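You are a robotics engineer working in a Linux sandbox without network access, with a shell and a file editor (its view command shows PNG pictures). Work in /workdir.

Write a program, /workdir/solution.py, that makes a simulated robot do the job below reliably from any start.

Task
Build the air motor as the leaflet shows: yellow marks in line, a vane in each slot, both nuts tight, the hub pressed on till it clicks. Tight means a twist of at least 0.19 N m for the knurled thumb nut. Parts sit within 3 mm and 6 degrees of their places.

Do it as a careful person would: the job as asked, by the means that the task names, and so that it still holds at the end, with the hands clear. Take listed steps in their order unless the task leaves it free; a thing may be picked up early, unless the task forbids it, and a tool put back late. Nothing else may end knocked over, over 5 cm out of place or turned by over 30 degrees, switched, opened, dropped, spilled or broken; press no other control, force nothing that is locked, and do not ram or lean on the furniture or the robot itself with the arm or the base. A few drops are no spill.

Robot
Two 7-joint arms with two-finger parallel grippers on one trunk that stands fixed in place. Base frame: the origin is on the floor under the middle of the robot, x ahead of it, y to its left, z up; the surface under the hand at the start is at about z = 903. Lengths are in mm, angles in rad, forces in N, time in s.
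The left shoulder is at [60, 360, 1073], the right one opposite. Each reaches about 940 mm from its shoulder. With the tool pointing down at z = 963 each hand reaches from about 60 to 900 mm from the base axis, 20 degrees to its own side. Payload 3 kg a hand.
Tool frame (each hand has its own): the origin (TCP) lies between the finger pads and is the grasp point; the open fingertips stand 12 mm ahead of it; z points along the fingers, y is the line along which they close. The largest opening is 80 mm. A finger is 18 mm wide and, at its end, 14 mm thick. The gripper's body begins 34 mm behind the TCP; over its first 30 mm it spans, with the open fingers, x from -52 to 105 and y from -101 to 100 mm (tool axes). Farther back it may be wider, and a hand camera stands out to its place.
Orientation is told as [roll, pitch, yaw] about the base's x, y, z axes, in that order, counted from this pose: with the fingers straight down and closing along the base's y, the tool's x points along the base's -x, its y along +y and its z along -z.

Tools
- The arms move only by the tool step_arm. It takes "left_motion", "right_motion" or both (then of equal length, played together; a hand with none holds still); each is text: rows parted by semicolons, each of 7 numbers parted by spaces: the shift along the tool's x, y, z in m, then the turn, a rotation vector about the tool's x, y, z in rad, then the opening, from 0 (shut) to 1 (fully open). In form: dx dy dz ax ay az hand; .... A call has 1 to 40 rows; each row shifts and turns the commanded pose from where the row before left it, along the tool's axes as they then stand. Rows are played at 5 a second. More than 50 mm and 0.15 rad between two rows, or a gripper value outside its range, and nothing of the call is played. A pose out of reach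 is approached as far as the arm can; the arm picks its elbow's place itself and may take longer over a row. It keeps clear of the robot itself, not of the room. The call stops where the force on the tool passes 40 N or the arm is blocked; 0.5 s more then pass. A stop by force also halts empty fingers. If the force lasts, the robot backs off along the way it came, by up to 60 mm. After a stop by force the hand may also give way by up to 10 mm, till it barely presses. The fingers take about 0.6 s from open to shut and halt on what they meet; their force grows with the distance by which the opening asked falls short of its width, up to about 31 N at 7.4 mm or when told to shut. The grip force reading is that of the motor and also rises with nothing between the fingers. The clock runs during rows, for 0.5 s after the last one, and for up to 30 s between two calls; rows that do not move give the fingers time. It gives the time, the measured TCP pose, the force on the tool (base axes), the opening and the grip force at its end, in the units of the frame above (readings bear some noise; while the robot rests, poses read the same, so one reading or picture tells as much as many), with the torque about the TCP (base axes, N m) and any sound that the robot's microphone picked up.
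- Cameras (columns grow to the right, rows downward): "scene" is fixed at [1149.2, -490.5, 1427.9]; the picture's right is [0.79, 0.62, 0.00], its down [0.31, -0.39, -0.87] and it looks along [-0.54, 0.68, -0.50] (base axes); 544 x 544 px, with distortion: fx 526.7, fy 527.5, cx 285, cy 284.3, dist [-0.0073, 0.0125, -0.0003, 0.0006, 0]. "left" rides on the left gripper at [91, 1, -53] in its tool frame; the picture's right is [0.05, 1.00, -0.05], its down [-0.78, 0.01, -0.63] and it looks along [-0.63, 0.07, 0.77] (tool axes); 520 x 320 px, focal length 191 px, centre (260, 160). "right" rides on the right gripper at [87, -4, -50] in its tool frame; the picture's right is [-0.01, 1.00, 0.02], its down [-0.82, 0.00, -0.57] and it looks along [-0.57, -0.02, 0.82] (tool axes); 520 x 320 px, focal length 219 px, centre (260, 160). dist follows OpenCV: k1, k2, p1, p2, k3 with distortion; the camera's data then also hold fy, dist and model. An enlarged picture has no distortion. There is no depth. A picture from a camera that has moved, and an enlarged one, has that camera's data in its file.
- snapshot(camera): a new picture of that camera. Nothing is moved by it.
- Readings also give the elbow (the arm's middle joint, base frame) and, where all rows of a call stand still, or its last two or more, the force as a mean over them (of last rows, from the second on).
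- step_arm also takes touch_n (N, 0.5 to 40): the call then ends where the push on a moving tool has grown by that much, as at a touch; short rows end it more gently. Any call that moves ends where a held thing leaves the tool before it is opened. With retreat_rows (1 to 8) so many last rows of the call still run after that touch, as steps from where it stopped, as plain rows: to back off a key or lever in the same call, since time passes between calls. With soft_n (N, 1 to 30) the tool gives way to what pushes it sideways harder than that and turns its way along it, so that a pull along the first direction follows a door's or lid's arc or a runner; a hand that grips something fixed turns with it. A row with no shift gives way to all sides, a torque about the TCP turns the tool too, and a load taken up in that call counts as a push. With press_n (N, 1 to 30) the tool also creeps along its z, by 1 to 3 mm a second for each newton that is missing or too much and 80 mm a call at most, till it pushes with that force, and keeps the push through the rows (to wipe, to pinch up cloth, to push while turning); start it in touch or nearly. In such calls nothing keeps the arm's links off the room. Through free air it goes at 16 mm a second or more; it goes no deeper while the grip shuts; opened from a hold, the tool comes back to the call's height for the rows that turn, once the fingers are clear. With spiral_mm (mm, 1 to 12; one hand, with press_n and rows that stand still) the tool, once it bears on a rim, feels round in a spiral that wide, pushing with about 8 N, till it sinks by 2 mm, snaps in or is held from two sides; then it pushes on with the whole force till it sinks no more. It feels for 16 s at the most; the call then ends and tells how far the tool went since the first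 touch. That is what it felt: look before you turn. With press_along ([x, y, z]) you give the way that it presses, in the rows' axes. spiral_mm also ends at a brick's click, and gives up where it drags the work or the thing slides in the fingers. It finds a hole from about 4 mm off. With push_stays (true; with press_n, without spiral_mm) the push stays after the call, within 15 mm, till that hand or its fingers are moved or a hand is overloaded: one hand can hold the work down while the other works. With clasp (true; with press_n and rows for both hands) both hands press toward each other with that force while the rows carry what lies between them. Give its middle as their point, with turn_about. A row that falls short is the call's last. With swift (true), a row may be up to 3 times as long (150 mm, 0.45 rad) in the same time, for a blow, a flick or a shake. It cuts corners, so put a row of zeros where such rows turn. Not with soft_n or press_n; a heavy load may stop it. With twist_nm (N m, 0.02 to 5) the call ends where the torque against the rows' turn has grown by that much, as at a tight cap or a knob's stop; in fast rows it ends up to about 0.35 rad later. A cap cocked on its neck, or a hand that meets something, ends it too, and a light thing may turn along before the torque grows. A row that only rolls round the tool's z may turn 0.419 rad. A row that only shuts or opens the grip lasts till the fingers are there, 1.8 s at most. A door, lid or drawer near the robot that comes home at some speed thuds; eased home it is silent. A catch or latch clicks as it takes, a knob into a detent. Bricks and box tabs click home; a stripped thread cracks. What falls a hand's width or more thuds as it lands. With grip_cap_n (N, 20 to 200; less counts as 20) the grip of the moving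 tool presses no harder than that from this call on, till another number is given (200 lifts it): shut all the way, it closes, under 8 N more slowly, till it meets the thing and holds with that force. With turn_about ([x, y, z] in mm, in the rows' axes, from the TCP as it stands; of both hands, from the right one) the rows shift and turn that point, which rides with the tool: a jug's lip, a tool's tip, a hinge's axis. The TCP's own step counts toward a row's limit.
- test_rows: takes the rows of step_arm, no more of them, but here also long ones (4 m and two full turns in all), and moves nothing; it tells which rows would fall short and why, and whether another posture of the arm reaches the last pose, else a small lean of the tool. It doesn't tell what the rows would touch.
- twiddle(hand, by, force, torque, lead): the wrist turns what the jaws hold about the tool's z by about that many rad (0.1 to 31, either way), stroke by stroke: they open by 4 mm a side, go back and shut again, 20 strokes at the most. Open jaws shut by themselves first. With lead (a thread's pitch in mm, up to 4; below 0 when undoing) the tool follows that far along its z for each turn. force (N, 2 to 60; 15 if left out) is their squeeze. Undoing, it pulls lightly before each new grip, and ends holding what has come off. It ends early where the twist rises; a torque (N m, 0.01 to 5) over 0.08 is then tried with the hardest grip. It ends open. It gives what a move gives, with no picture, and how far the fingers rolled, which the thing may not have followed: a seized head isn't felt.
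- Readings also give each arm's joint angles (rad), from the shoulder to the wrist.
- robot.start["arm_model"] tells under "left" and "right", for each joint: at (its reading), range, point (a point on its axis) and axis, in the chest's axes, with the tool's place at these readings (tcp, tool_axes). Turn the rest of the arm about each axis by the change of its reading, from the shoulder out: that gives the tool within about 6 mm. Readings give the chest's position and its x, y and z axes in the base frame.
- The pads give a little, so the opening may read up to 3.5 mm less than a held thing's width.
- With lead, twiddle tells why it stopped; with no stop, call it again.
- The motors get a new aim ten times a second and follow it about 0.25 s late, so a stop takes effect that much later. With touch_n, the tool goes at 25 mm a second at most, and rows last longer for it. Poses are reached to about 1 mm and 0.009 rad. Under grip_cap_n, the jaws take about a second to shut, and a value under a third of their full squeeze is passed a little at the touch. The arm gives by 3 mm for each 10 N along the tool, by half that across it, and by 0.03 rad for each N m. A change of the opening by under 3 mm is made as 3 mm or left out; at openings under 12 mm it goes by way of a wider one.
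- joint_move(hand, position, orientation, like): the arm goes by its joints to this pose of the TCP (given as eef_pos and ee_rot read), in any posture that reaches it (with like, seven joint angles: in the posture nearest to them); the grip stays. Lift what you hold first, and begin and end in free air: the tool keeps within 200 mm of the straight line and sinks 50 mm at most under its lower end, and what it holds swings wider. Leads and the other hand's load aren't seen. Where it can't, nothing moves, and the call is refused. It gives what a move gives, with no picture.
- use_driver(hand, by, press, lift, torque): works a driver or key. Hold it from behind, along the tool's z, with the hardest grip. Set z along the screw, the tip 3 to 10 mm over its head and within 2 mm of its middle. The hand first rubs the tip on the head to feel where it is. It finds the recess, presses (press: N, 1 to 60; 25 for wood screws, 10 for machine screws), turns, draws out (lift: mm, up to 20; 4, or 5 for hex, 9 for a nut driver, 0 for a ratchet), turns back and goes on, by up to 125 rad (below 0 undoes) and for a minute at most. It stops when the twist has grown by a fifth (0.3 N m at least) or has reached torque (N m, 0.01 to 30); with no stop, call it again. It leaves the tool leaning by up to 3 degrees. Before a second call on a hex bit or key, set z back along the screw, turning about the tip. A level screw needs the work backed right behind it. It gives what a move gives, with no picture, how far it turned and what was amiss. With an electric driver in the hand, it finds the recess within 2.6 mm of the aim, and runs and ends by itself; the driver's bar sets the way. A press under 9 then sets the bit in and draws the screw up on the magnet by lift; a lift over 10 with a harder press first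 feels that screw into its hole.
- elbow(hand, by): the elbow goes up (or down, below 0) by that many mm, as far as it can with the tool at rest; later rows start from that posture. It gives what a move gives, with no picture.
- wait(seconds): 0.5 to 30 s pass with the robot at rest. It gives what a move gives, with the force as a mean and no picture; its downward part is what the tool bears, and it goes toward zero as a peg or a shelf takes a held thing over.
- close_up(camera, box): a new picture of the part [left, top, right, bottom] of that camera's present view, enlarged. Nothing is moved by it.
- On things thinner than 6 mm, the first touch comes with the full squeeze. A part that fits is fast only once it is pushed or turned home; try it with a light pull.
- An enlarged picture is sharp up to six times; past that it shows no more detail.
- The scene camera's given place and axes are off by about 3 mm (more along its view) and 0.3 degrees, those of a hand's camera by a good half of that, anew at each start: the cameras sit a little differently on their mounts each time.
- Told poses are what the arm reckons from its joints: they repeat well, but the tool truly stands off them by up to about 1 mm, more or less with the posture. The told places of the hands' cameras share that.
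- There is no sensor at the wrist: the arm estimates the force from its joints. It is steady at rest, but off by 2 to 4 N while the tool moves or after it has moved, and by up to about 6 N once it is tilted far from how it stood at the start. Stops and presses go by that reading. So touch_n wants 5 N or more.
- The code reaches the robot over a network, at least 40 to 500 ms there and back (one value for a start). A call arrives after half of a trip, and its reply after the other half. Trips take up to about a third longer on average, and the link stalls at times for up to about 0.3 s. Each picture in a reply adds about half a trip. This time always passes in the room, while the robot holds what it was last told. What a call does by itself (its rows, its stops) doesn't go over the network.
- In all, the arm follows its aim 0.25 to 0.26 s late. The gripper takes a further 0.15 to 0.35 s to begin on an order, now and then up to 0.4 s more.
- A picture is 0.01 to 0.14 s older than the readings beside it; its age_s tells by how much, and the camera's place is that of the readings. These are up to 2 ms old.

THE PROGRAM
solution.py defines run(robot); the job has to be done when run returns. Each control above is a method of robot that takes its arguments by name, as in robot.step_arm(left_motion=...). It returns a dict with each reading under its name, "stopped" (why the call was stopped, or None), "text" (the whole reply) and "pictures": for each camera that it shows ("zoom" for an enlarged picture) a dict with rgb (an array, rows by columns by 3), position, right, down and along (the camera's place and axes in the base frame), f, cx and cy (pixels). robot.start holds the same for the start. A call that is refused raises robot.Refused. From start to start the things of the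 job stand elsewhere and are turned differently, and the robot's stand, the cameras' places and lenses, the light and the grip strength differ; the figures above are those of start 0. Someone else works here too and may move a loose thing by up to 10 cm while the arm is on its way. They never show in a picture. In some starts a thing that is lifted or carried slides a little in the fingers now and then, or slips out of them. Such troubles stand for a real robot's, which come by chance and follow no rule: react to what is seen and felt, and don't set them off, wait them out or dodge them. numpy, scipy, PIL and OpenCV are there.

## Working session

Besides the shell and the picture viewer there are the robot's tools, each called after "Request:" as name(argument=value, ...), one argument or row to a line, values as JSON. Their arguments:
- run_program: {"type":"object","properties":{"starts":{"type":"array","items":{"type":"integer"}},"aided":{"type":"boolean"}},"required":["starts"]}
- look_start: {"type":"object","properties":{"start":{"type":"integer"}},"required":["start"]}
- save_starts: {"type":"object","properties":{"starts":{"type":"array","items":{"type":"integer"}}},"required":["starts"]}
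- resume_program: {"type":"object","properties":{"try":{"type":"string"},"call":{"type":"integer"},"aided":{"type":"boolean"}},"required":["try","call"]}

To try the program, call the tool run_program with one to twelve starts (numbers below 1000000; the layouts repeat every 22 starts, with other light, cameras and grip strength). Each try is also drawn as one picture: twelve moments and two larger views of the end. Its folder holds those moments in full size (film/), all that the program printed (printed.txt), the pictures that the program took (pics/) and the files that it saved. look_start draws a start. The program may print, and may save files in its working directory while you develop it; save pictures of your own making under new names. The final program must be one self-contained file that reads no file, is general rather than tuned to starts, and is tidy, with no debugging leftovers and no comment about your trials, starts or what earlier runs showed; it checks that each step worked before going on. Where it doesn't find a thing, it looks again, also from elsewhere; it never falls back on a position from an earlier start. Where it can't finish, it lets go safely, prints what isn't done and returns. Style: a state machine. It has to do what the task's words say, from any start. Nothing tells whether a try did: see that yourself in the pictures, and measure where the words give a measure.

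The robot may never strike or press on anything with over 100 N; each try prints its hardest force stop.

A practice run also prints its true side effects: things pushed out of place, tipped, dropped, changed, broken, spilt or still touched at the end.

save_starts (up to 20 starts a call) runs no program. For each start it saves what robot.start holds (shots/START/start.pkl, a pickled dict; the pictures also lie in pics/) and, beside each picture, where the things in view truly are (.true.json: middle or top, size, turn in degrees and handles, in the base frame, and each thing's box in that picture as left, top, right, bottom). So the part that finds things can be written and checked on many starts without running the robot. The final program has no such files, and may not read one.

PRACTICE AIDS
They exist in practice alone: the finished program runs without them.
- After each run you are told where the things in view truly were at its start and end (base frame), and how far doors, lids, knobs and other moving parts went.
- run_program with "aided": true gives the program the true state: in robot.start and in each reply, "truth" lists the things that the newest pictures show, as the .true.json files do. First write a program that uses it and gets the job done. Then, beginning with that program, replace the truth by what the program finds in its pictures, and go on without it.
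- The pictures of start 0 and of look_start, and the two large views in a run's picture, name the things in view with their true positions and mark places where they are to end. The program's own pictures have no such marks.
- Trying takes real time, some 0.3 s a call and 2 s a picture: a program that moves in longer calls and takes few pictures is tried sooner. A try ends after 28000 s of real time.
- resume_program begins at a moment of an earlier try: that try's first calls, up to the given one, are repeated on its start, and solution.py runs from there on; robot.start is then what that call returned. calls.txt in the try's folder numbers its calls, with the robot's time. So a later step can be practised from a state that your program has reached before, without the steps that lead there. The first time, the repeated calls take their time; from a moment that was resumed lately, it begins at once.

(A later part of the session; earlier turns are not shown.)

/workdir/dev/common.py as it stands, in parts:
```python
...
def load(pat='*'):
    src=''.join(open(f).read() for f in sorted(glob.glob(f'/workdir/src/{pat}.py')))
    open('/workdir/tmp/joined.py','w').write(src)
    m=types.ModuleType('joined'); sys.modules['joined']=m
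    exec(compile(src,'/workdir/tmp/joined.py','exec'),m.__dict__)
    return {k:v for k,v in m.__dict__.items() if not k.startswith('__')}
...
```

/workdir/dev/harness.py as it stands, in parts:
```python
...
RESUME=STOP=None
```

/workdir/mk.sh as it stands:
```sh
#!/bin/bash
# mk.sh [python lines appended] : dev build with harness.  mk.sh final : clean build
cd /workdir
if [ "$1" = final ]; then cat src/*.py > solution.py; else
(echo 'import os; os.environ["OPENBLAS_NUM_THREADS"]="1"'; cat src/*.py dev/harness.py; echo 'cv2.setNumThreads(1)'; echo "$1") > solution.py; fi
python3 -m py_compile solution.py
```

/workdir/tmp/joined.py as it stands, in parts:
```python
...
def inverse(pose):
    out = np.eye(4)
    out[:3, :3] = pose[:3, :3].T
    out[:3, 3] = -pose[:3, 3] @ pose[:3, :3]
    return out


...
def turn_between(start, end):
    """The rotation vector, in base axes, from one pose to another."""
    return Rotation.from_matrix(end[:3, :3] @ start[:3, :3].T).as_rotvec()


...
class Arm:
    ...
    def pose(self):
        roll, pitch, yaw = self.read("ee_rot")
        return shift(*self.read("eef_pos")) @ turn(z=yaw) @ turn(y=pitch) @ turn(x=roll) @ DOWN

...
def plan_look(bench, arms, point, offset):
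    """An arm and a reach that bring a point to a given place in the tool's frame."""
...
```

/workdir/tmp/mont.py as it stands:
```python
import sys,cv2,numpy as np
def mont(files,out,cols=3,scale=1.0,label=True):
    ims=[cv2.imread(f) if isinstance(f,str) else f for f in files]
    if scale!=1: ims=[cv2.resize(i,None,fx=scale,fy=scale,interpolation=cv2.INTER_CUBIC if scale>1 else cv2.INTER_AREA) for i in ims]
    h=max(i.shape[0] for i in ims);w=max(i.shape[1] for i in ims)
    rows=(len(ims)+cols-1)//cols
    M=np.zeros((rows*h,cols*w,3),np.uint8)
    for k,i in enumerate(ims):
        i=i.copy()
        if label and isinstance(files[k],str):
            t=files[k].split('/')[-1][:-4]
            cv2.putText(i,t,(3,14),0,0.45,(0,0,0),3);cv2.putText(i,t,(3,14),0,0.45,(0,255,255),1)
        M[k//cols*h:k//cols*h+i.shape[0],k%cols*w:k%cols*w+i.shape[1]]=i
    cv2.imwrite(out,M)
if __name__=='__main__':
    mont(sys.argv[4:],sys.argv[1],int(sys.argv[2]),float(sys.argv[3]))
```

```bash
cd /workdir && grep -A12 "== grasp (cyl" runs/012_start1/log.txt | cut -c1-420; grep -B3 -A1 "limit" runs/012_start1/log.txt | cut -c1-420; sed -n '/== grasp (lower/,$p' runs/012_start18/log.txt | cut -c1-400 | sed 's/ T\[[^]]*\]//'
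```

```text
== press (lower bearing) call 58 cpu 48
  #59 119s step r 17r  p[ 708.5 -236.   973.3] F[ 0.4  2.  -0.1] T[-0.1   0.01  0.13] w0.0 q3=0.353 
  #60 122s step r 14r {'touch_n': 8} p[ 708.9 -235.9  953.1] F[0.7 1.5 0.4] T[-0.1   0.13  0.29] w0.0 q3=0.342 stopped in row 14 (right hand): touch
  #61 124s step r 10r {'press_n': 28, 'press_along': [-0.0, -0.0, 1.0]} p[ 710.9 -235.8  947.6] F[1.8 1.1 1. ] T[-0.1   0.1   0.13] w9.9 q3=0.34 left_mean force: [2.4, -1.79, -0.16] / right_mean force: [-1.76, 0.43, 13.28] / stops so far: 1, the hardest at 73 N / stopped in row 5 (right hand): the force on the tool passed its limit at 73 N (the readings are from after the stop); the commanded pose is now the measured
pressed -0.4838717634183922
== grasp (lower bearing) call 38 cpu 41
  #39 84s step l 29r  p[ 400.4  449.  1291.2] F[-0.3 -0.4  0.4] w80.2 q3=-0.244 
  #40 91s step r 33r  p[627.7   8.2 975.2] F[0.6 0.8 1.9] w80.2 q3=0.265 
  fit005 grasp ['bearing'] sup 0.96 d[-0.45 -0.17 -0.26] r[-0.23  0.22  0.01] at[630.66   6.9  922.83] tilt 0.2
  #42 92s step r 4r  p[627.1   8.  974.4] F[0.5 0.8 0.7] w41.0 q3=0.265 left_mean force: [0.53, -0.33, 0.15] / right_mean force: [0.61, 0.57, 0.76]
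  #43 94s step r 5r {'touch_n': 7} p[631.    6.4 950.2] F[0.8 0.3 0.8] w41.0 q3=0.255 
  #44 95s step r 4r {'touch_n': 7} p[630.8   7.1 938.7] F[-0.5 -0.6  0.5] w41.0 q3=0.251 
  #45 97s step r 3r {'touch_n': 7} p[630.6   7.3 934.9] F[0.1 0.6 0.4] w41.0 q3=0.253 
  #46 98s step r 4r  p[630.6   7.3 935. ] F[0.1 0.6 0.5] w25.8 q3=0.253 left_mean force: [0.66, -0.4, 0.2] / right_mean force: [0.13, 0.57, 0.43]
  #47 100s step r 6r  p[630.1   7.  964.5] F[-0.2  0.7  0.8] w25.8 q3=0.262 
== carry (lower bearing) call 47 cpu 41
  fit006 measure_held ['bearing'] sup 0.95 d[-0.27 -0.1   0.77] r[0.28 0.83 0.09] at[630.37   7.2  951.81] tilt 0.5
  #49 104s step r 16r  p[ 728.4 -196.4  973.7] F[0.1 0.  0. ] w25.8 q3=0.188 
== lower (lower bearing) call 49 cpu 41
  fit007 measure_held ['bearing'] sup 0.90 d[-0.15  0.08  0.54] r[ 0.1  -0.24  0.11] at[ 728.82 -195.88  960.48] tilt 0.5
  fit008 lower ['base'] sup 0.79 d[-0.37  0.25  0.25] r[-0.    0.   -0.03] at[ 726.83 -196.57  960.3 ] tilt 0.0
  #52 105s step r 2r  p[ 726.5 -198.   965.5] F[-1.3  0.9  0.9] w25.8 q3=0.187 
  #53 106s step r 1r  p[ 726.8 -196.6  963.1] F[-0.2  0.5  0.3] w25.8 q3=0.187 
  #54 107s step r 2r  p[ 727.3 -197.6  961. ] F[ 0.5 -0.1  0. ] w25.8 q3=0.185 
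  #55 108s step r 3r {'touch_n': 9} p[ 727.  -197.   957.6] F[-0.7  0.2  2.4] w25.8 q3=0.185 
left 0.8195323459067367
  #57 110s step r 3r  p[ 726.8 -197.3  957.1] F[0.6 0.  0.9] w33.8 q3=0.185 left_mean force: [0.61, 0.26, -0.08] / right_mean force: [0.23, 0.11, 1.68]
  #58 112s step r 6r  p[ 727.5 -196.6  986.9] F[ 0.7 -0.4  0.5] w33.8 q3=0.19 
== press (lower bearing) call 58 cpu 42
  #59 116s step r 17r  p[ 726.6 -196.6  980.7] F[-0.1 -1.   0.3] w0.0 q3=0.377 
  #60 119s step r 15r {'touch_n': 8} p[ 726.8 -196.7  961.1] F[0.9 0.  0.5] w0.0 q3=0.375 stopped in row 14 (right hand): touch
  #61 122s step r 10r {'press_n': 28, 'press_along': [0.0, 0.0, 1.0]} p[ 727.1 -197.   955.3] F[-9.6 -3.4 28.5] w0.0 q3=0.372 left_mean force: [0.87, -0.22, 0.2] / right_mean force: [-7.7, -2.89, 22.66]
pressed 0.6415299288851202
  #62 124s step r 6r  p[ 727.2 -197.2  980. ] F[ 1.  -0.1  0.4] w0.0 q3=0.38 
== check (lower bearing) call 62 cpu 42
  #63 126s step r 7r  p[ 726.8 -120.5 1032.9] F[ 0.9 -0.7 -0.1] w80.2 q3=0.429 
  #65 128s step r 7r  p[ 692.5 -227.3 1032.4] F[ 0.7  0.8 -0.3] w80.2 q3=0.382 
  fit009 check ['bearing'] sup 0.00 d[0. 0. 0.] r[0. 0. 0.] at[ 726.21 -197.82  936.76] tilt 0.0
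CHECK lower bearing 0.0 [-1. -1. -2.] 0.0
== inspect (rotor) call 66 cpu 42
  #67 133s step r 16r  p[ 588.6  123.4 1042.1] F[-0.1  0.3  0.6] w80.2 q3=0.616 
  #69 135s step r 8r  p[ 640.9   23.  1041.7] F[ 0.1 -0.4  0.8] w80.2 q3=0.564 
  fit010 refine ['rotor'] sup 0.79 d[ 0.03  0.06 -0.38] r[ 0.21  0.23 -0.53] at[643.64  70.34 950.7 ] tilt 0.1
  fit011 refine ['rotor'] sup 0.79 d[-0. -0.  0.] r[-0. -0.  0.] at[643.64  70.34 950.7 ] tilt 0.1
== plan (rotor) call 70 cpu 43
  plan 0.4s right cost 0.06 grip 0.00 at[-0.    0.   65.25] z[ 0.  0. -1.] pick 0.03 z[-0.  0. -1.] x[ 0.91 -0.42 -0.  ]
== grasp (rotor) call 70 cpu 44
  #71 138s step r 7r  p[ 643.6   70.4 1016.2] F[0.5 0.6 0. ] w80.2 q3=0.517 
  fit012 grasp ['rotor'] sup 0.82 d[ 0.23 -0.29 -0.17] r[-0.01  0.08  0.41] at[643.87  70.04 950.53] tilt 0.2
  #73 140s step r 5r  p[ 643.6   70.3 1016.3] F[ 0.4  0.6 -0.2] w23.6 q3=0.517 left_mean force: [-0.59, -0.24, 0.07] / right_mean force: [0.5, 0.58, -0.06]
  #74 142s step r 5r {'touch_n': 7} p[ 643.7   70.  1005.2] F[0.4 0.5 0. ] w23.6 q3=0.515 stopped in row 4 (right hand): touch
  #75 144s step r 9r {'touch_n': 7} p[643.9  70.2 981.5] F[0.3 1.1 1.2] w23.6 q3=0.506 
  #76 146s step r 4r {'touch_n': 7} p[644.1  70.3 977. ] F[0.5 0.5 1.6] w23.6 q3=0.506 
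  #77 147s step r 3r  p[644.   70.3 976.9] F[0.2 0.7 1.3] w11.8 q3=0.506 left_mean force: [-0.63, -0.75, 0.28] / right_mean force: [0.46, 0.85, 1.25]
  #78 149s step r 6r  p[ 643.8   70.  1006.7] F[ 0.  -0.3 -3.5] w11.8 q3=0.515 
== carry (rotor) call 78 cpu 44
  fit013 measure_held ['rotor'] sup 0.89 d[ 0.29 -0.13 -0.12] r[ 0.01 -0.42  0.23] at[644.03  69.98 980.59] tilt 0.6
  #80 153s step r 16r  p[ 726.6 -195.8 1021.7] F[-0.7  1.2 -2.7] w11.8 q3=0.375 
== lower (rotor) call 80 cpu 44
  fit014 measure_held ['rotor'] sup 0.78 d[-0.5   0.12 -0.13] r[-0.11  0.45 -0.21] at[ 726.57 -195.83  995.72] tilt 0.5
  fit015 lower ['base'] sup 0.66 d[-0.28  0.64  0.13] r[0.   0.   0.28] at[ 726.92 -196.18  960.18] tilt 0.0
  #83 154s step r 2r  p[ 727.9 -196.9 1012.9] F[-0.9  0.3 -3.5] w11.8 q3=0.375 
  #84 155s step r 1r  p[ 726.3 -197.6 1011.5] F[ 0.   0.8 -2.6] w11.8 q3=0.377 
  #85 156s step r 3r  p[ 727.3 -196.8 1009.1] F[ 0.2  0.9 -2.6] w11.8 q3=0.375 
  #86 158s step r 5r {'touch_n': 9} p[ 727.4 -196.1 1001. ] F[ 1.2  0.6 -0.9] w11.8 q3=0.374 
left 0.9400742397114072
  #88 159s step r 3r  p[ 727.5 -196.1 1000.7] F[1.  0.4 1.1] w18.6 q3=0.374 left_mean force: [1.04, -0.89, -0.29] / right_mean force: [0.94, 0.34, 1.12]
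  #89 161s step r 6r  p[ 727.7 -196.7 1031.1] F[ 1.2  0.2 -0.4] w18.6 q3=0.38 
== check (rotor) call 89 cpu 44
  #90 163s step r 6r  p[ 727.6 -119.3 1102.5] F[ 0.8 -0.2  0.1] w80.2 q3=0.424 
  #92 165s step r 7r  p[ 692.4 -228.1 1103.5] F[-0.5 -0.6  0.3] w80.2 q3=0.372 
  fit016 check ['rotor'] sup 0.72 d[0.45 0.19 0.1 ] r[0.03 0.03 0.02] at[ 727.66 -196.63  975.18] tilt 0.0
CHECK rotor 0.721697495158185 [0.43 0.21 1.1 ] 0.03981489201431617
== inspect (cylinder) call 93 cpu 45
  #94 170s step r 14r  p[ 730.5    6.8 1020.1] F[-0.9  0.6  0. ] w80.2 q3=0.564 
  #96 174s step r 16r  p[ 764.1  -33.6 1022. ] F[-1.   1.4  0.4] w80.2 q3=0.283 
  fit017 refine ['cylinder'] sup 0.94 d[ 0.02  0.43 -0.06] r[-0.73 -0.72 -0.29] at[805.07 -12.76 931.68] tilt 0.1
== plan (cylinder) call 97 cpu 46
  plan 4.7s right cost 1.26 grip 0.15 at[-18.64   0.    41.72] z[ 0.13 -0.   -0.99] pick 0.82 z[ 0.19 -0.03 -0.98] x[ 0.56 -0.82  0.13]
== grasp (cylinder) call 97 cpu 51
  #98 180s step r 5r  p[793.6   2.4 993.3] F[0.1 1.  0.8] w80.2 q3=0.272 
  fit018 grasp ['cylinder'] sup 0.95 d[ 0.42  0.03 -0.1 ] r[-0.01 -0.07 -0.02] at[805.49 -12.73 931.58] tilt 0.2
  #100 182s step r 3r  p[793.8   2.1 993.6] F[-0.1  1.   1. ] w71.8 q3=0.272 left_mean force: [-1.82, -1.24, 0.91] / right_mean force: [-0.26, 1.11, 0.82]
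  #101 184s step r 6r {'touch_n': 7} p[793.6   2.1 969. ] F[-0.5  0.3  0.6] w71.8 q3=0.269 
  #102 186s step r 4r {'touch_n': 7} p[794.9   2.2 957.5] F[0.3 0.4 1.7] w71.8 q3=0.269 
  #103 187s step r 3r {'touch_n': 7} p[794.4   2.9 953.5] F[ 0.  -0.1 -0.7] w71.8 q3=0.265 
  #104 189s step r 5r  p[794.1   2.1 952.8] F[0.1 1.5 0.5] w56.6 q3=0.265 left_mean force: [-1.68, -1.38, 0.79] / right_mean force: [-0.31, 0.57, 0.46]
  #105 190s step r 6r  p[793.7   2.4 983.1] F[-0.3  0.4 -3.7] w55.9 q3=0.271 
== carry (cylinder) call 105 cpu 51
  fit019 measure_held ['cylinder'] sup 0.50 d[-1.39 -0.76  0.8 ] r[-3.7  -7.41 -1.68] at[807.04  -9.48 960.39] tilt 8.4
  #107 193s step r 11r  p[ 726.3 -176.8 1063.7] F[ 0.2  0.7 -4.1] w55.9 q3=0.119 
== lower (cylinder) call 107 cpu 51
  fit020 measure_held ['cylinder'] sup 0.50 d[-0.79  0.25 -0.05] r[2.81 0.   0.58] at[ 726.64 -196.36 1043.03] tilt 3.0
  fit021 lower ['base'] sup 0.68 d[-0.48  0.03 -0.01] r[ 0.    0.   -0.06] at[ 726.72 -196.79  960.03] tilt 0.0
  fit022 lower ['rotor'] sup 0.00 d[0. 0. 0.] r[0. 0. 0.] at[ 727.66 -196.63  975.18] tilt 0.0
  #110 195s step r 2r  p[ 727.4 -177.1 1056.1] F[ 0.9  0.2 -1.8] w55.9 q3=0.122 
  #111 196s step r 2r  p[ 727.9 -176.8 1052.1] F[ 1.   1.7 -0.9] w55.9 q3=0.126 
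  #112 197s step r 2r  p[ 728.4 -177.6 1051.8] F[0.3 1.6 0.6] w55.9 q3=0.124 
  #113 204s step r 35r {'touch_n': 9} p[ 728.3 -177.8  985.6] F[-0.7  1.2 -2.2] w55.5 q3=0.12 stopped in row 35 (right hand): touch
left 2.421237281147455
  #114 209s step r 5r {'press_n': 10, 'spiral_mm': 3, 'press_along': [-0.26, 0.02, 0.97]} p[ 727.9 -178.2  985.6] F[ 0.5  2.  -1. ] w55.5 q3=0.122 left_mean force: [-0.36, -0.14, 0.07] / right_mean force: [-1.35, 1.35, 4.21] / the right tool went since the first touch: [-0.5, -0.4, 0.1] / stopped in row 5 (right hand): it sank and bears again, or is held from two sides; the co
left 2.421237281147455
  #116 210s step r 3r  p[ 727.9 -178.2  985.6] F[-1.   1.1  1.1] w62.3 q3=0.122 left_mean force: [-0.14, 0.0, -0.01] / right_mean force: [-0.79, 1.23, 0.51]
  #117 212s step r 6r  p[ 727.7 -178.2 1015.9] F[-0.2  0.6  0.3] w62.3 q3=0.126 
== check (cylinder) call 117 cpu 51
  #118 214s step r 6r  p[ 780.8 -143.4 1071.8] F[ 0.1 -1.   0.2] w80.2 q3=0.204 
  #120 217s step r 8r  p[ 682.4 -205.6 1071.9] F[0.5 1.2 0.8] w80.2 q3=0.22 
  fit023 check ['cylinder'] sup 0.88 d[-0.51  0.1   0.32] r[ 0.17  0.53 -0.09] at[ 726.7  -196.72  962.69] tilt 0.6
CHECK cylinder 0.8824097641034246 [-0.69  0.16  0.32] 0.5586606288412275
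  fit024 refine ['rotor'] sup 0.68 d[-0.03  0.49  0.62] r[ 0.57 -0.23  0.26] at[ 727.63 -196.14  974.6 ] tilt 0.6
  fit025 refine ['rotor'] sup 0.68 d[0.03 0.06 0.02] r[ 0.11 -0.04 -0.11] at[ 727.66 -196.08  974.62] tilt 0.7
== inspect (vane 1) call 121 cpu 53
  #122 220s step r 6r  p[ 659.6 -134.7 1020.5] F[-0.4 -0.3  0.1] w80.2 q3=0.255 
  #124 222s step r 7r  p[ 560.3 -197.9 1020.3] F[1.6 0.1 0.1] w80.2 q3=0.243 
  fit026 refine ['vane'] sup 0.91 d[ 0.13  0.49 -1.26] r[-0.91 -0.04 -2.72] at[ 605.62 -189.56  929.98] tilt 0.1
== plan (vane 1) call 125 cpu 53
  plan 0.7s right cost 0.78 grip 0.20 at[ 3.46  0.   43.59] z[ 0.  0. -1.] pick 0.17 z[-0. -0. -1.] x[-0.09 -1.    0.  ]
== grasp (vane 1) call 125 cpu 54
  #126 224s step r 5r  p[ 605.8 -186.2  994. ] F[-1.   1.3  0.5] w80.2 q3=0.234 
  fit027 grasp ['vane'] sup 0.95 d[0.21 0.39 0.05] r[-0.18 -0.27  0.88] at[ 605.83 -189.17  930.04] tilt 0.3
  #128 227s step r 5r  p[ 605.8 -186.4  994.2] F[-0.8  1.4  0.8] w14.8 q3=0.234 left_mean force: [-1.2, 0.38, -0.26] / right_mean force: [-0.93, 1.4, 0.67]
  #129 228s step r 5r {'touch_n': 7} p[ 605.5 -185.4  969.4] F[0.2 0.8 0.8] w14.8 q3=0.232 
  #130 230s step r 4r {'touch_n': 7} p[ 606.1 -185.9  958.5] F[-0.6  0.4  0.9] w14.8 q3=0.23 
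  #131 231s step r 3r {'touch_n': 7} p[ 606.7 -185.4  955. ] F[-0.2  0.8  0.8] w14.8 q3=0.229 
  #132 232s step r 3r  p[ 606.6 -185.5  955. ] F[-0.1  0.8  0.7] w3.0 q3=0.229 left_mean force: [-1.08, 0.43, -0.26] / right_mean force: [-0.23, 0.78, 0.76]
  #133 234s step r 6r  p[ 606.2 -185.5  985.2] F[-0.2  1.2  0.1] w3.0 q3=0.234 
== carry (vane 1) call 133 cpu 54
  fit028 measure_held ['vane'] sup 0.93 d[ 0.33  0.25 -0.15] r[-1.    0.49 -0.56] at[ 605.68 -189.36  960.86] tilt 1.1
  #135 239s step r 20r  p[ 743.9 -201.4 1038.9] F[0.1 0.2 0.8] w3.0 q3=-0.002 
== lower (vane 1) call 135 cpu 54
  fit029 measure_held ['vane'] sup 0.58 d[-0.95  0.14 -0.07] r[ 0.33 -3.11 -0.09] at[ 741.48 -200.61 1014.57] tilt 3.3
  fit030 lower ['base'] sup 0.86 d[-0.19  0.08  0.06] r[-0.    0.   -0.06] at[ 727.01 -196.74  960.1 ] tilt 0.0
  fit031 lower ['rotor'] sup 0.72 d[ 0.05 -0.16 -0.02] r[-0.  0.  0.] at[ 727.71 -196.24  974.6 ] tilt 0.7
  fit032 lower ['cylinder'] sup 0.88 d[-0.3  -0.2   0.24] r[-0.    0.   -0.04] at[ 726.9  -197.03  962.62] tilt 0.0
  #138 240s step r 2r  p[ 744.2 -202.8 1031.7] F[0.6 0.3 0.1] w3.0 q3=0.007 
  #139 241s step r 2r  p[ 744.7 -202.6 1027.7] F[0.  1.  0.4] w3.0 q3=0.005 
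  #140 242s step r 2r  p[ 743.8 -203.  1027.4] F[1.3 0.2 0. ] w3.0 q3=0.005 
  #141 244s step r 16r {'touch_n': 9} p[ 743.9 -202.6 1025.6] F[0.6 0.2 0.7] w3.0 q3=0.005 stopped in row 5 (right hand): touch
left 29.63006636225589
  #142 258s step r 5r {'press_n': 10, 'spiral_mm': 3, 'press_along': [-0.04, 0.01, 1.0]} p[ 743.9 -201.3  995.6] F[ 1.4 -0.5  0.5] w3.0 q3=0.005 left_mean force: [0.32, 0.82, -0.3] / right_mean force: [0.82, -0.77, 7.13] / the right tool went since the first touch: [0.3, 1.3, -30.2] / stopped in row 5 (right hand): it sank and bears again, or is held from two sides; the comman
left -0.3699336377439977
  #144 260s step r 3r  p[ 743.9 -201.3  995.7] F[ 0.4  0.6 -0.8] w12.9 q3=0.005 left_mean force: [0.34, -0.05, -0.47] / right_mean force: [0.86, 0.38, -0.56]
  #145 262s step r 6r  p[ 743.8 -201.4 1025.2] F[ 0.   0.3 -0.1] w12.9 q3=0.005 
== check (vane 1) call 145 cpu 55
  #146 264s step r 6r  p[ 760.3 -274.7 1071.1] F[ 1.2 -0.4  0.1] w80.2 q3=-0.051 
  #148 266s step r 7r  p[ 743.4 -155.  1070.6] F[ 1.2 -1.2  0.5] w80.2 q3=0.028 
  fit033 check ['vane'] sup 0.00 d[0. 0. 0.] r[0. 0. 0.] at[ 739.33 -202.21  959.83] tilt 0.0
CHECK vane 1 0.0 [-1. -1. -2.] 0.0
  fit034 refine ['rotor'] sup 0.86 d[-0.26 -0.5   0.15] r[-0.43  0.14 -0.1 ] at[ 727.4  -196.58  974.77] tilt 0.3
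  fit035 refine ['rotor'] sup 0.85 d[-0.   -0.01  0.  ] r[-0.01  0.   -0.06] at[ 727.4  -196.58  974.78] tilt 0.3
== inspect (vane 2) call 149 cpu 56
  #150 273s step r 28r  p[ 399.9 -451.3 1289.8] F[0.5 0.6 1.1] w80.2 q3=-0.168 
  #151 278s step l 33r  p[ 729.4  193.4 1166.5] F[ 1.8 -1.8 -0.4] w80.2 q3=-0.091 stops so far: 1, the hardest at 40 N / stopped in row 22 (left hand): the force on the tool passed its limit at 40 N (the readings are from after the stop); the commanded pose is now the measured one
vane 2: the left arm was stopped: stopped in row 22 (left hand): the force on the tool passed its limit at 40 N (the readings are from after the stop); the commanded pose is now the measured one
```

```bash
cd /workdir && python3 tmp/mont.py tmp/a.png 3 1 runs/012_start18/fits/0{06,07,08,13,14,15,19,20,21,28,29,32}.jpg; grep -A12 "== inspect (cyl" runs/012_start1/log.txt | cut -c1-320
```

```text
== inspect (cylinder) call 93 cpu 53
  #94 172s step r 21r  p[ 709.5   10.8 1014.3] F[ 0.6  0.8 -0.8] T[ 0.02 -0.04  0.08] w79.8 q3=0.55 stops so far: 1, the hardest at 73 N
cylinder: the right arm fell short
```

View /workdir/tmp/a.png

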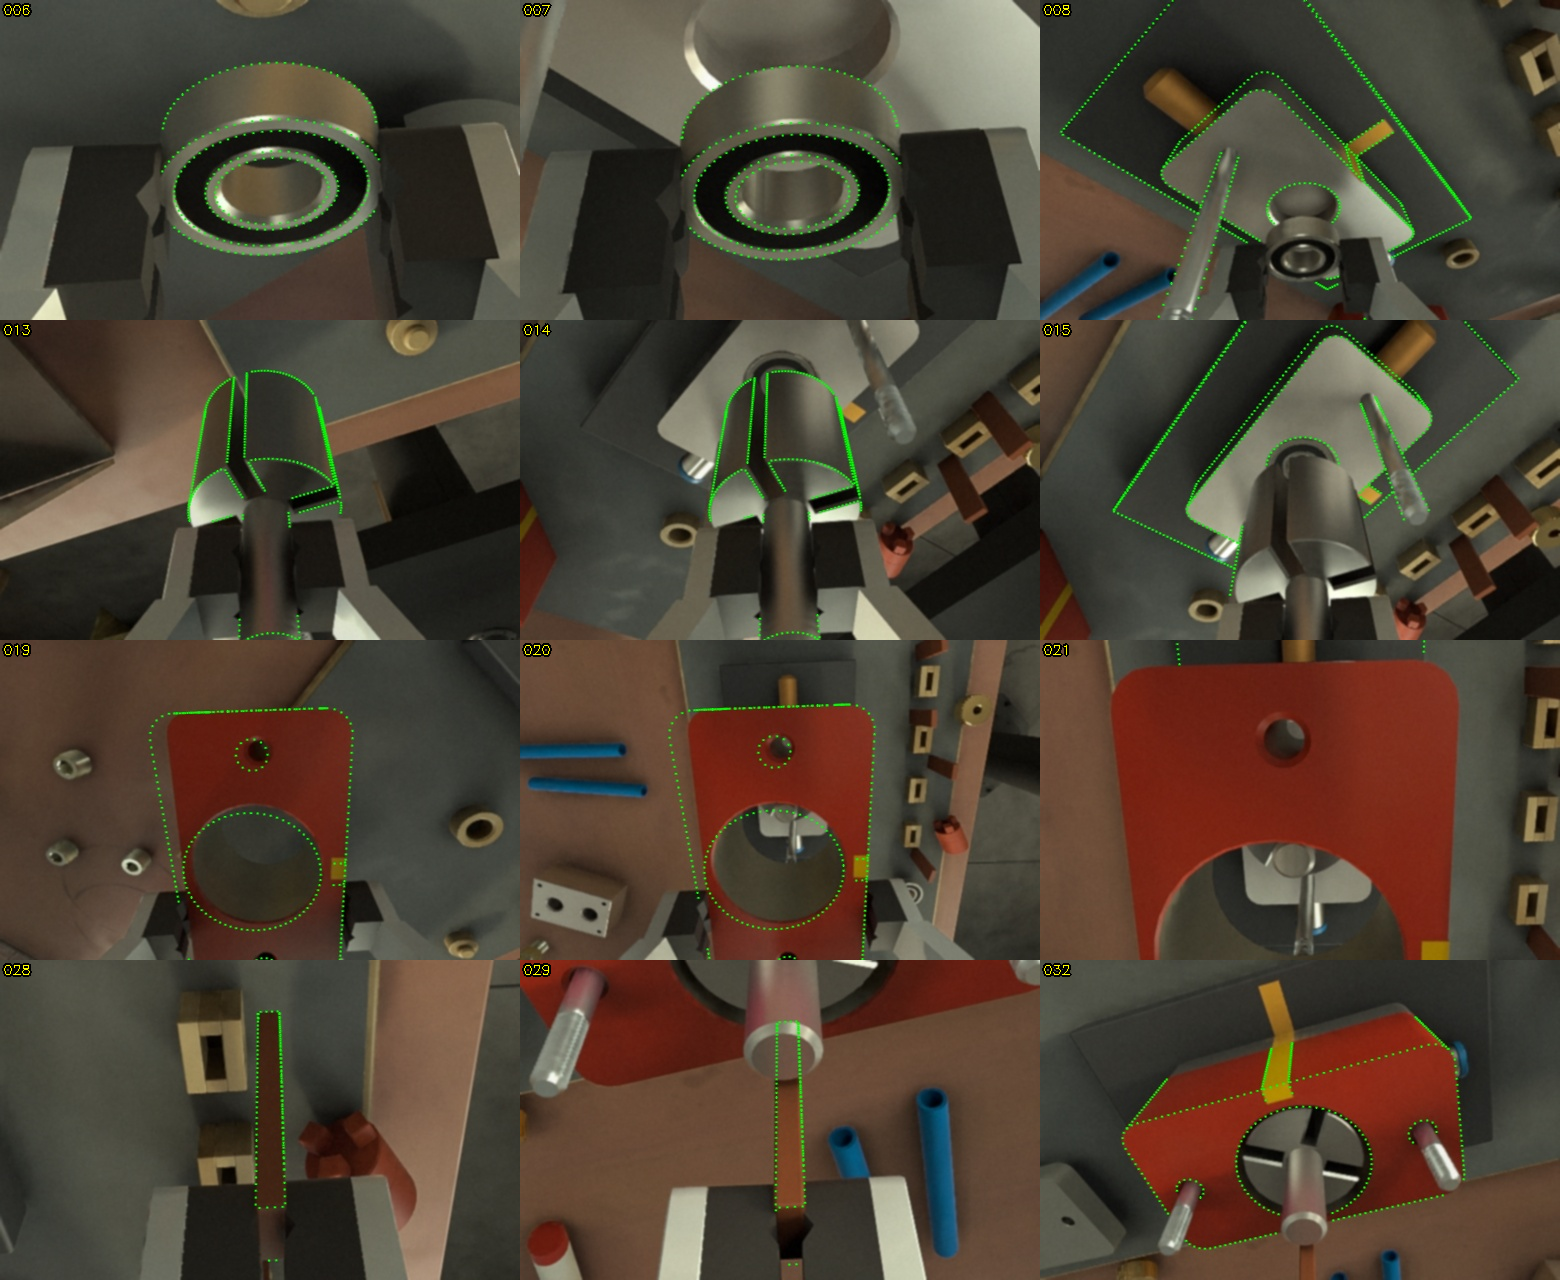

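```bash
cd /workdir && grep -h "spiral_mm" runs/012_start18/log.txt | cut -c330-700
./mk.sh "
RESUME=('010_start1','38_plan')
def experiment(job):
    b=job.bench; rng=np.random.default_rng(0)
    arm=job.use(job.arms[1]); A=[None]
    def mv(goal,pace=30,swing=.14,**k):
        pose=A[0]; way,tw=(goal-pose)[:3,3],turn_between(pose,goal); n=int(max(length(way)/pace,length(tw)/swing))+1; rows=[]
        for _ in range(n):
            rows.append(np.r_[way@pose[:3,:3],tw@pose[:3,:3]]/n); pose=turned(pose,tw/n)
        arm.play(rows,**k); A[0]=goal
        return np.r_[(arm.pose-goal)[:3,3],1000*turn_between(goal,arm.pose)].round(1)
    A[0]=arm.pose
    for pace in (3,1.5,.7):
      for k in range(5):
        top=b.at(*rng.uniform(-30,30,2),170)@turn(z=np.pi/2+rng.uniform(-1.2,1.2))@DOWN
        print('ERR',pace,mv(top),mv(raised(top,-12),pace),mv(raised(top,-24),pace))
"
```

```text
right hand): it sank and bears again, or is held from two sides; the commanded pose is now the measured one
t hand): it sank and bears again, or is held from two sides; the commanded pose is now the measured one
```

Request:
resume_program(
  try="010_start1",
  call=38,
)

```text
start 1: the program ran to its end; ended at 207 s after 46 calls; force stops 0; side effects: none; picture: runs/013_start1/film.png
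truly, at the start (base frame, mm): ball bearing middle [630.0, -93.0, 915.0], turned -101.0 degrees; ball bearing middle [643.0, -27.0, 915.0], turned -101.0 degrees; slotted rotor middle [804.0, -77.0, 942.0], turned 20.0 degrees; red motor cylinder middle [793.0, -8.0, 924.0], turned 24.0 degrees; rotor vane middle [594.0, -153.0, 923.0], turned 79.0 degrees; rotor vane middle [595.0, -181.0, 923.0], turned 72.0 degrees; rotor vane middle [602.0, -236.0, 923.0], turned 79.0 degrees; rotor vane middle [571.0, -293.0, 923.0], turned 92.0 degrees; motor end plate middle [697.0, -422.0, 918.0], turned -101.0 degrees; knurled thumb nut middle [588.0, -444.0, 912.0], turned -173.0 degrees; knurled thumb nut middle [544.0, -408.0, 912.0], turned -28.0 degrees; orange drive hub middle [743.0, -119.0, 915.0], turned -143.0 degrees; motor leaflet middle [777.0, 297.0, 1026.0], turned -101.0 degrees; vice jaw middle [465.0, -635.0, 962.0], slid to 0.0 (shut 0.0, open 80.0); vice screw bar middle [391.0, -621.0, 939.0], turned to 0.0 degrees (shut 0.0, open 200.0); pipe plug middle [882.0, 51.0, 899.0], turned -43.0 degrees
truly, at the end (base frame, mm): ball bearing middle [630.0, -93.0, 915.0], turned -101.0 degrees; ball bearing middle [643.0, -27.0, 915.0], turned -101.0 degrees; slotted rotor middle [804.0, -77.0, 942.0], turned 20.0 degrees; red motor cylinder middle [793.0, -8.0, 924.0], turned 24.0 degrees; rotor vane middle [594.0, -153.0, 923.0], turned 79.0 degrees; rotor vane middle [595.0, -181.0, 923.0], turned 72.0 degrees; rotor vane middle [602.0, -236.0, 923.0], turned 79.0 degrees; rotor vane middle [571.0, -293.0, 923.0], turned 92.0 degrees; motor end plate middle [697.0, -422.0, 918.0], turned -101.0 degrees; knurled thumb nut middle [588.0, -444.0, 912.0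], turned -173.0 degrees; knurled thumb nut middle [544.0, -408.0, 912.0], turned -28.0 degrees; orange drive hub middle [743.0, -119.0, 915.0], turned -143.0 degrees; air motor base middle [709.0, -235.0, 952.0], turned -101.0 degrees; motor kit board middle [681.0, -229.0, 904.0], turned -101.0 degrees; short air tube middle [904.0, -258.0, 899.0], turned 73.0 degrees; open-ended two-port block middle [926.0, -185.0, 906.0], turned -97.0 degrees
truly, parts that move: vice jaw slides from 0 (shut) to 80 (open) mm: 0 at the start, 0 to 0 on the way, 0 at the end; vice screw bar turns from 0 (shut) to 200 (open) degrees: 0 at the start, 0 to 0 on the way, 0 at the end
todo 12 calls 84 cpu 1 MB 93
```

```bash
cd /workdir; grep ERR runs/013*/log.txt
```

```text
ERR 3 [ 0.4  0.3  1.3 -2.5  1.4 -0.6] [ 0.4  0.5  0.5 -2.9 -0.8  1.4] [ 0.6  0.2  0.  -2.9 -0.8  1.4]
ERR 3 [ 0.6  0.5  0.5 -1.4 -1.4  7.1] [ 0.2  0.6  0.5 -1.4 -1.4  2.1] [ 0.   0.2  0.7 -2.8 -0.   2.1]
ERR 3 [ 0.8  0.6  0.4 -4.8  2.5 -4. ] [ 0.2  0.6  0.4 -4.8  2.4  1. ] [ 0.6  0.3 -0.2 -4.8  2.4  1. ]
ERR 3 [ 0.4  1.   1.  -1.4 -3.3  0.1] [ 0.4  0.8 -0.4 -1.6 -2.3  4.1] [ 1.   0.7 -0.1 -1.6 -2.3  4.1]
ERR 3 [ 0.6  0.3  0.1 -2.7 -4.2 -0.5] [ 0.5  0.8 -0.4 -3.1 -3.3 -3.5] [ 0.5  1.  -0.4 -2.7 -4.2 -3.5]
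ERR 1.5 [ 0.4  0.6 -1.3  0.2  2.  -0.8] [ 0.2  0.3 -0.4  0.  -0.   2.2] [ 0.1  0.4  0.4  0.  -0.   2.2]
ERR 1.5 [ 0.7  0.5  0.9 -2.2 -3.6 -0.2] [ 0.4  0.6  0.8 -2.4 -2.7 -0.2] [ 0.6  0.6  1.1 -2.4 -2.7 -0.2]
ERR 1.5 [ 0.7  0.1  1.2  2.3 -1.7  2.5] [ 0.6  0.4  1.7  2.3 -1.7 -1.5] [ 0.8  0.5  1.7  2.3 -1.7 -1.5]
ERR 1.5 [ 1.   1.   2.4  1.2 -5.5  5.4] [ 1.   0.8  2.1  2.3 -3.8  1.4] [ 1.2  0.9  2.7  2.3 -3.8  1.4]
ERR 1.5 [1.1 0.7 2.  2.  0.3 1.6] [ 1.1  0.8  2.2  0.  -0.   4.6] [ 1.2  0.7  3.   0.  -0.   4.6]
ERR 0.7 [ 0.5  0.9  3.2 -2.1 -4.6  0.5] [ 0.8  1.1  2.7  0.6 -3.1  4.5] [ 1.2  1.2  2.1 -1.2 -4.1  4.5]
ERR 0.7 [ 0.6  1.   1.8 -0.8 -4.4  8.1] [ 0.9  0.3  1.8  0.8 -5.6  2.1] [ 0.8  0.3  1.1  0.8 -5.6  2.1]
ERR 0.7 [ 0.6  0.6  1.5 -1.3 -1.5  3. ] [ 0.3  0.7  0.6 -1.3 -1.5 -1. ] [ 0.4  0.7  0.6 -1.3 -1.5 -1. ]
ERR 0.7 [ 0.2  0.4 -0.2 -3.6  0.1 -0.8] [ 0.4  0.2 -0.7 -4.4  0.7  2.2] [ 0.4  0.5 -1.3 -4.4  0.7  2.2]
ERR 0.7 [ 0.6  1.1 -0.9 -3.6 -0.5  4.8] [ 0.3  0.8 -1.6 -3.6 -0.5  2.8] [ 0.6  1.2 -2.2 -3.6 -0.5  2.8]
```

```bash
cd /workdir && cat >> dev/common.py <<'E'
def dev():
    """joined source + checkpoint loader + view loader"""
    G=load('*')
    class L(pickle.Unpickler):
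        def persistent_load(s,p):
            k,_,n=p.partition(':')
            return {'robot':lambda:None,'none':lambda:None,'state':lambda:G['State'].__members__.get(n),'class':lambda:G[n],'step':lambda:[x for x in G['STEPS'] if x.name==n][0]}[k]()
    def ck(run,name): return L(open(glob.glob(f'/workdir/runs/{run}/ck/{name}*.pkl')[0],'rb')).load()
    def entries(run):
        out=[]
        with open(glob.glob(f'/workdir/runs/{run}/views.pkl')[0],'rb') as f:
            while True:
                try: out.append(pickle.load(f))
                except EOFError: return out
    def view(e):
        return G['View'](dict(e,rgb=cv2.imdecode(e['png'],1)),e['pose'],[(G['fingers'](round(e['width'])),e['tool'])])
    G.update(ck=ck,entries=entries,mkview=view); return G
E
cat > tmp/t.py <<'E'
import sys; sys.path.insert(0,'/workdir/dev')
from common import *
globals().update(dev())
j=ck('012_start1','93_'); th=[t for t in j.bench.loose if t.kind=='cylinder'][0]
a,r=plan_look(j.bench,j.arms,th.middle,(54,54,90)); print(a.name,a.joints,r.joints,r.pose[:3,3],r.cost)
E=[e for e in entries('012_start18') if e['hand']=='right']
M=np.array([inverse(e['tool'])@e['pose'] for e in E[1:]])
print(M[:,:3,3].std(0),np.abs(M[:,:3,3]-M[:,:3,3].mean(0)).max(0), np.std([turn_between(M[0],m) for m in M],0)*1000)
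E
python3 tmp/t.py
```

```text
right [-0.14  0.21  0.33  1.75 -0.07  1.19 -1.89] [ 0.51  0.75 -0.    1.11  0.    1.29 -3.15] [ 718.08   10.25 1013.  ] 0.07177013663787545
[0.21 0.23 0.24] [0.52 0.53 0.64] [0.84 0.77 0.69]
```

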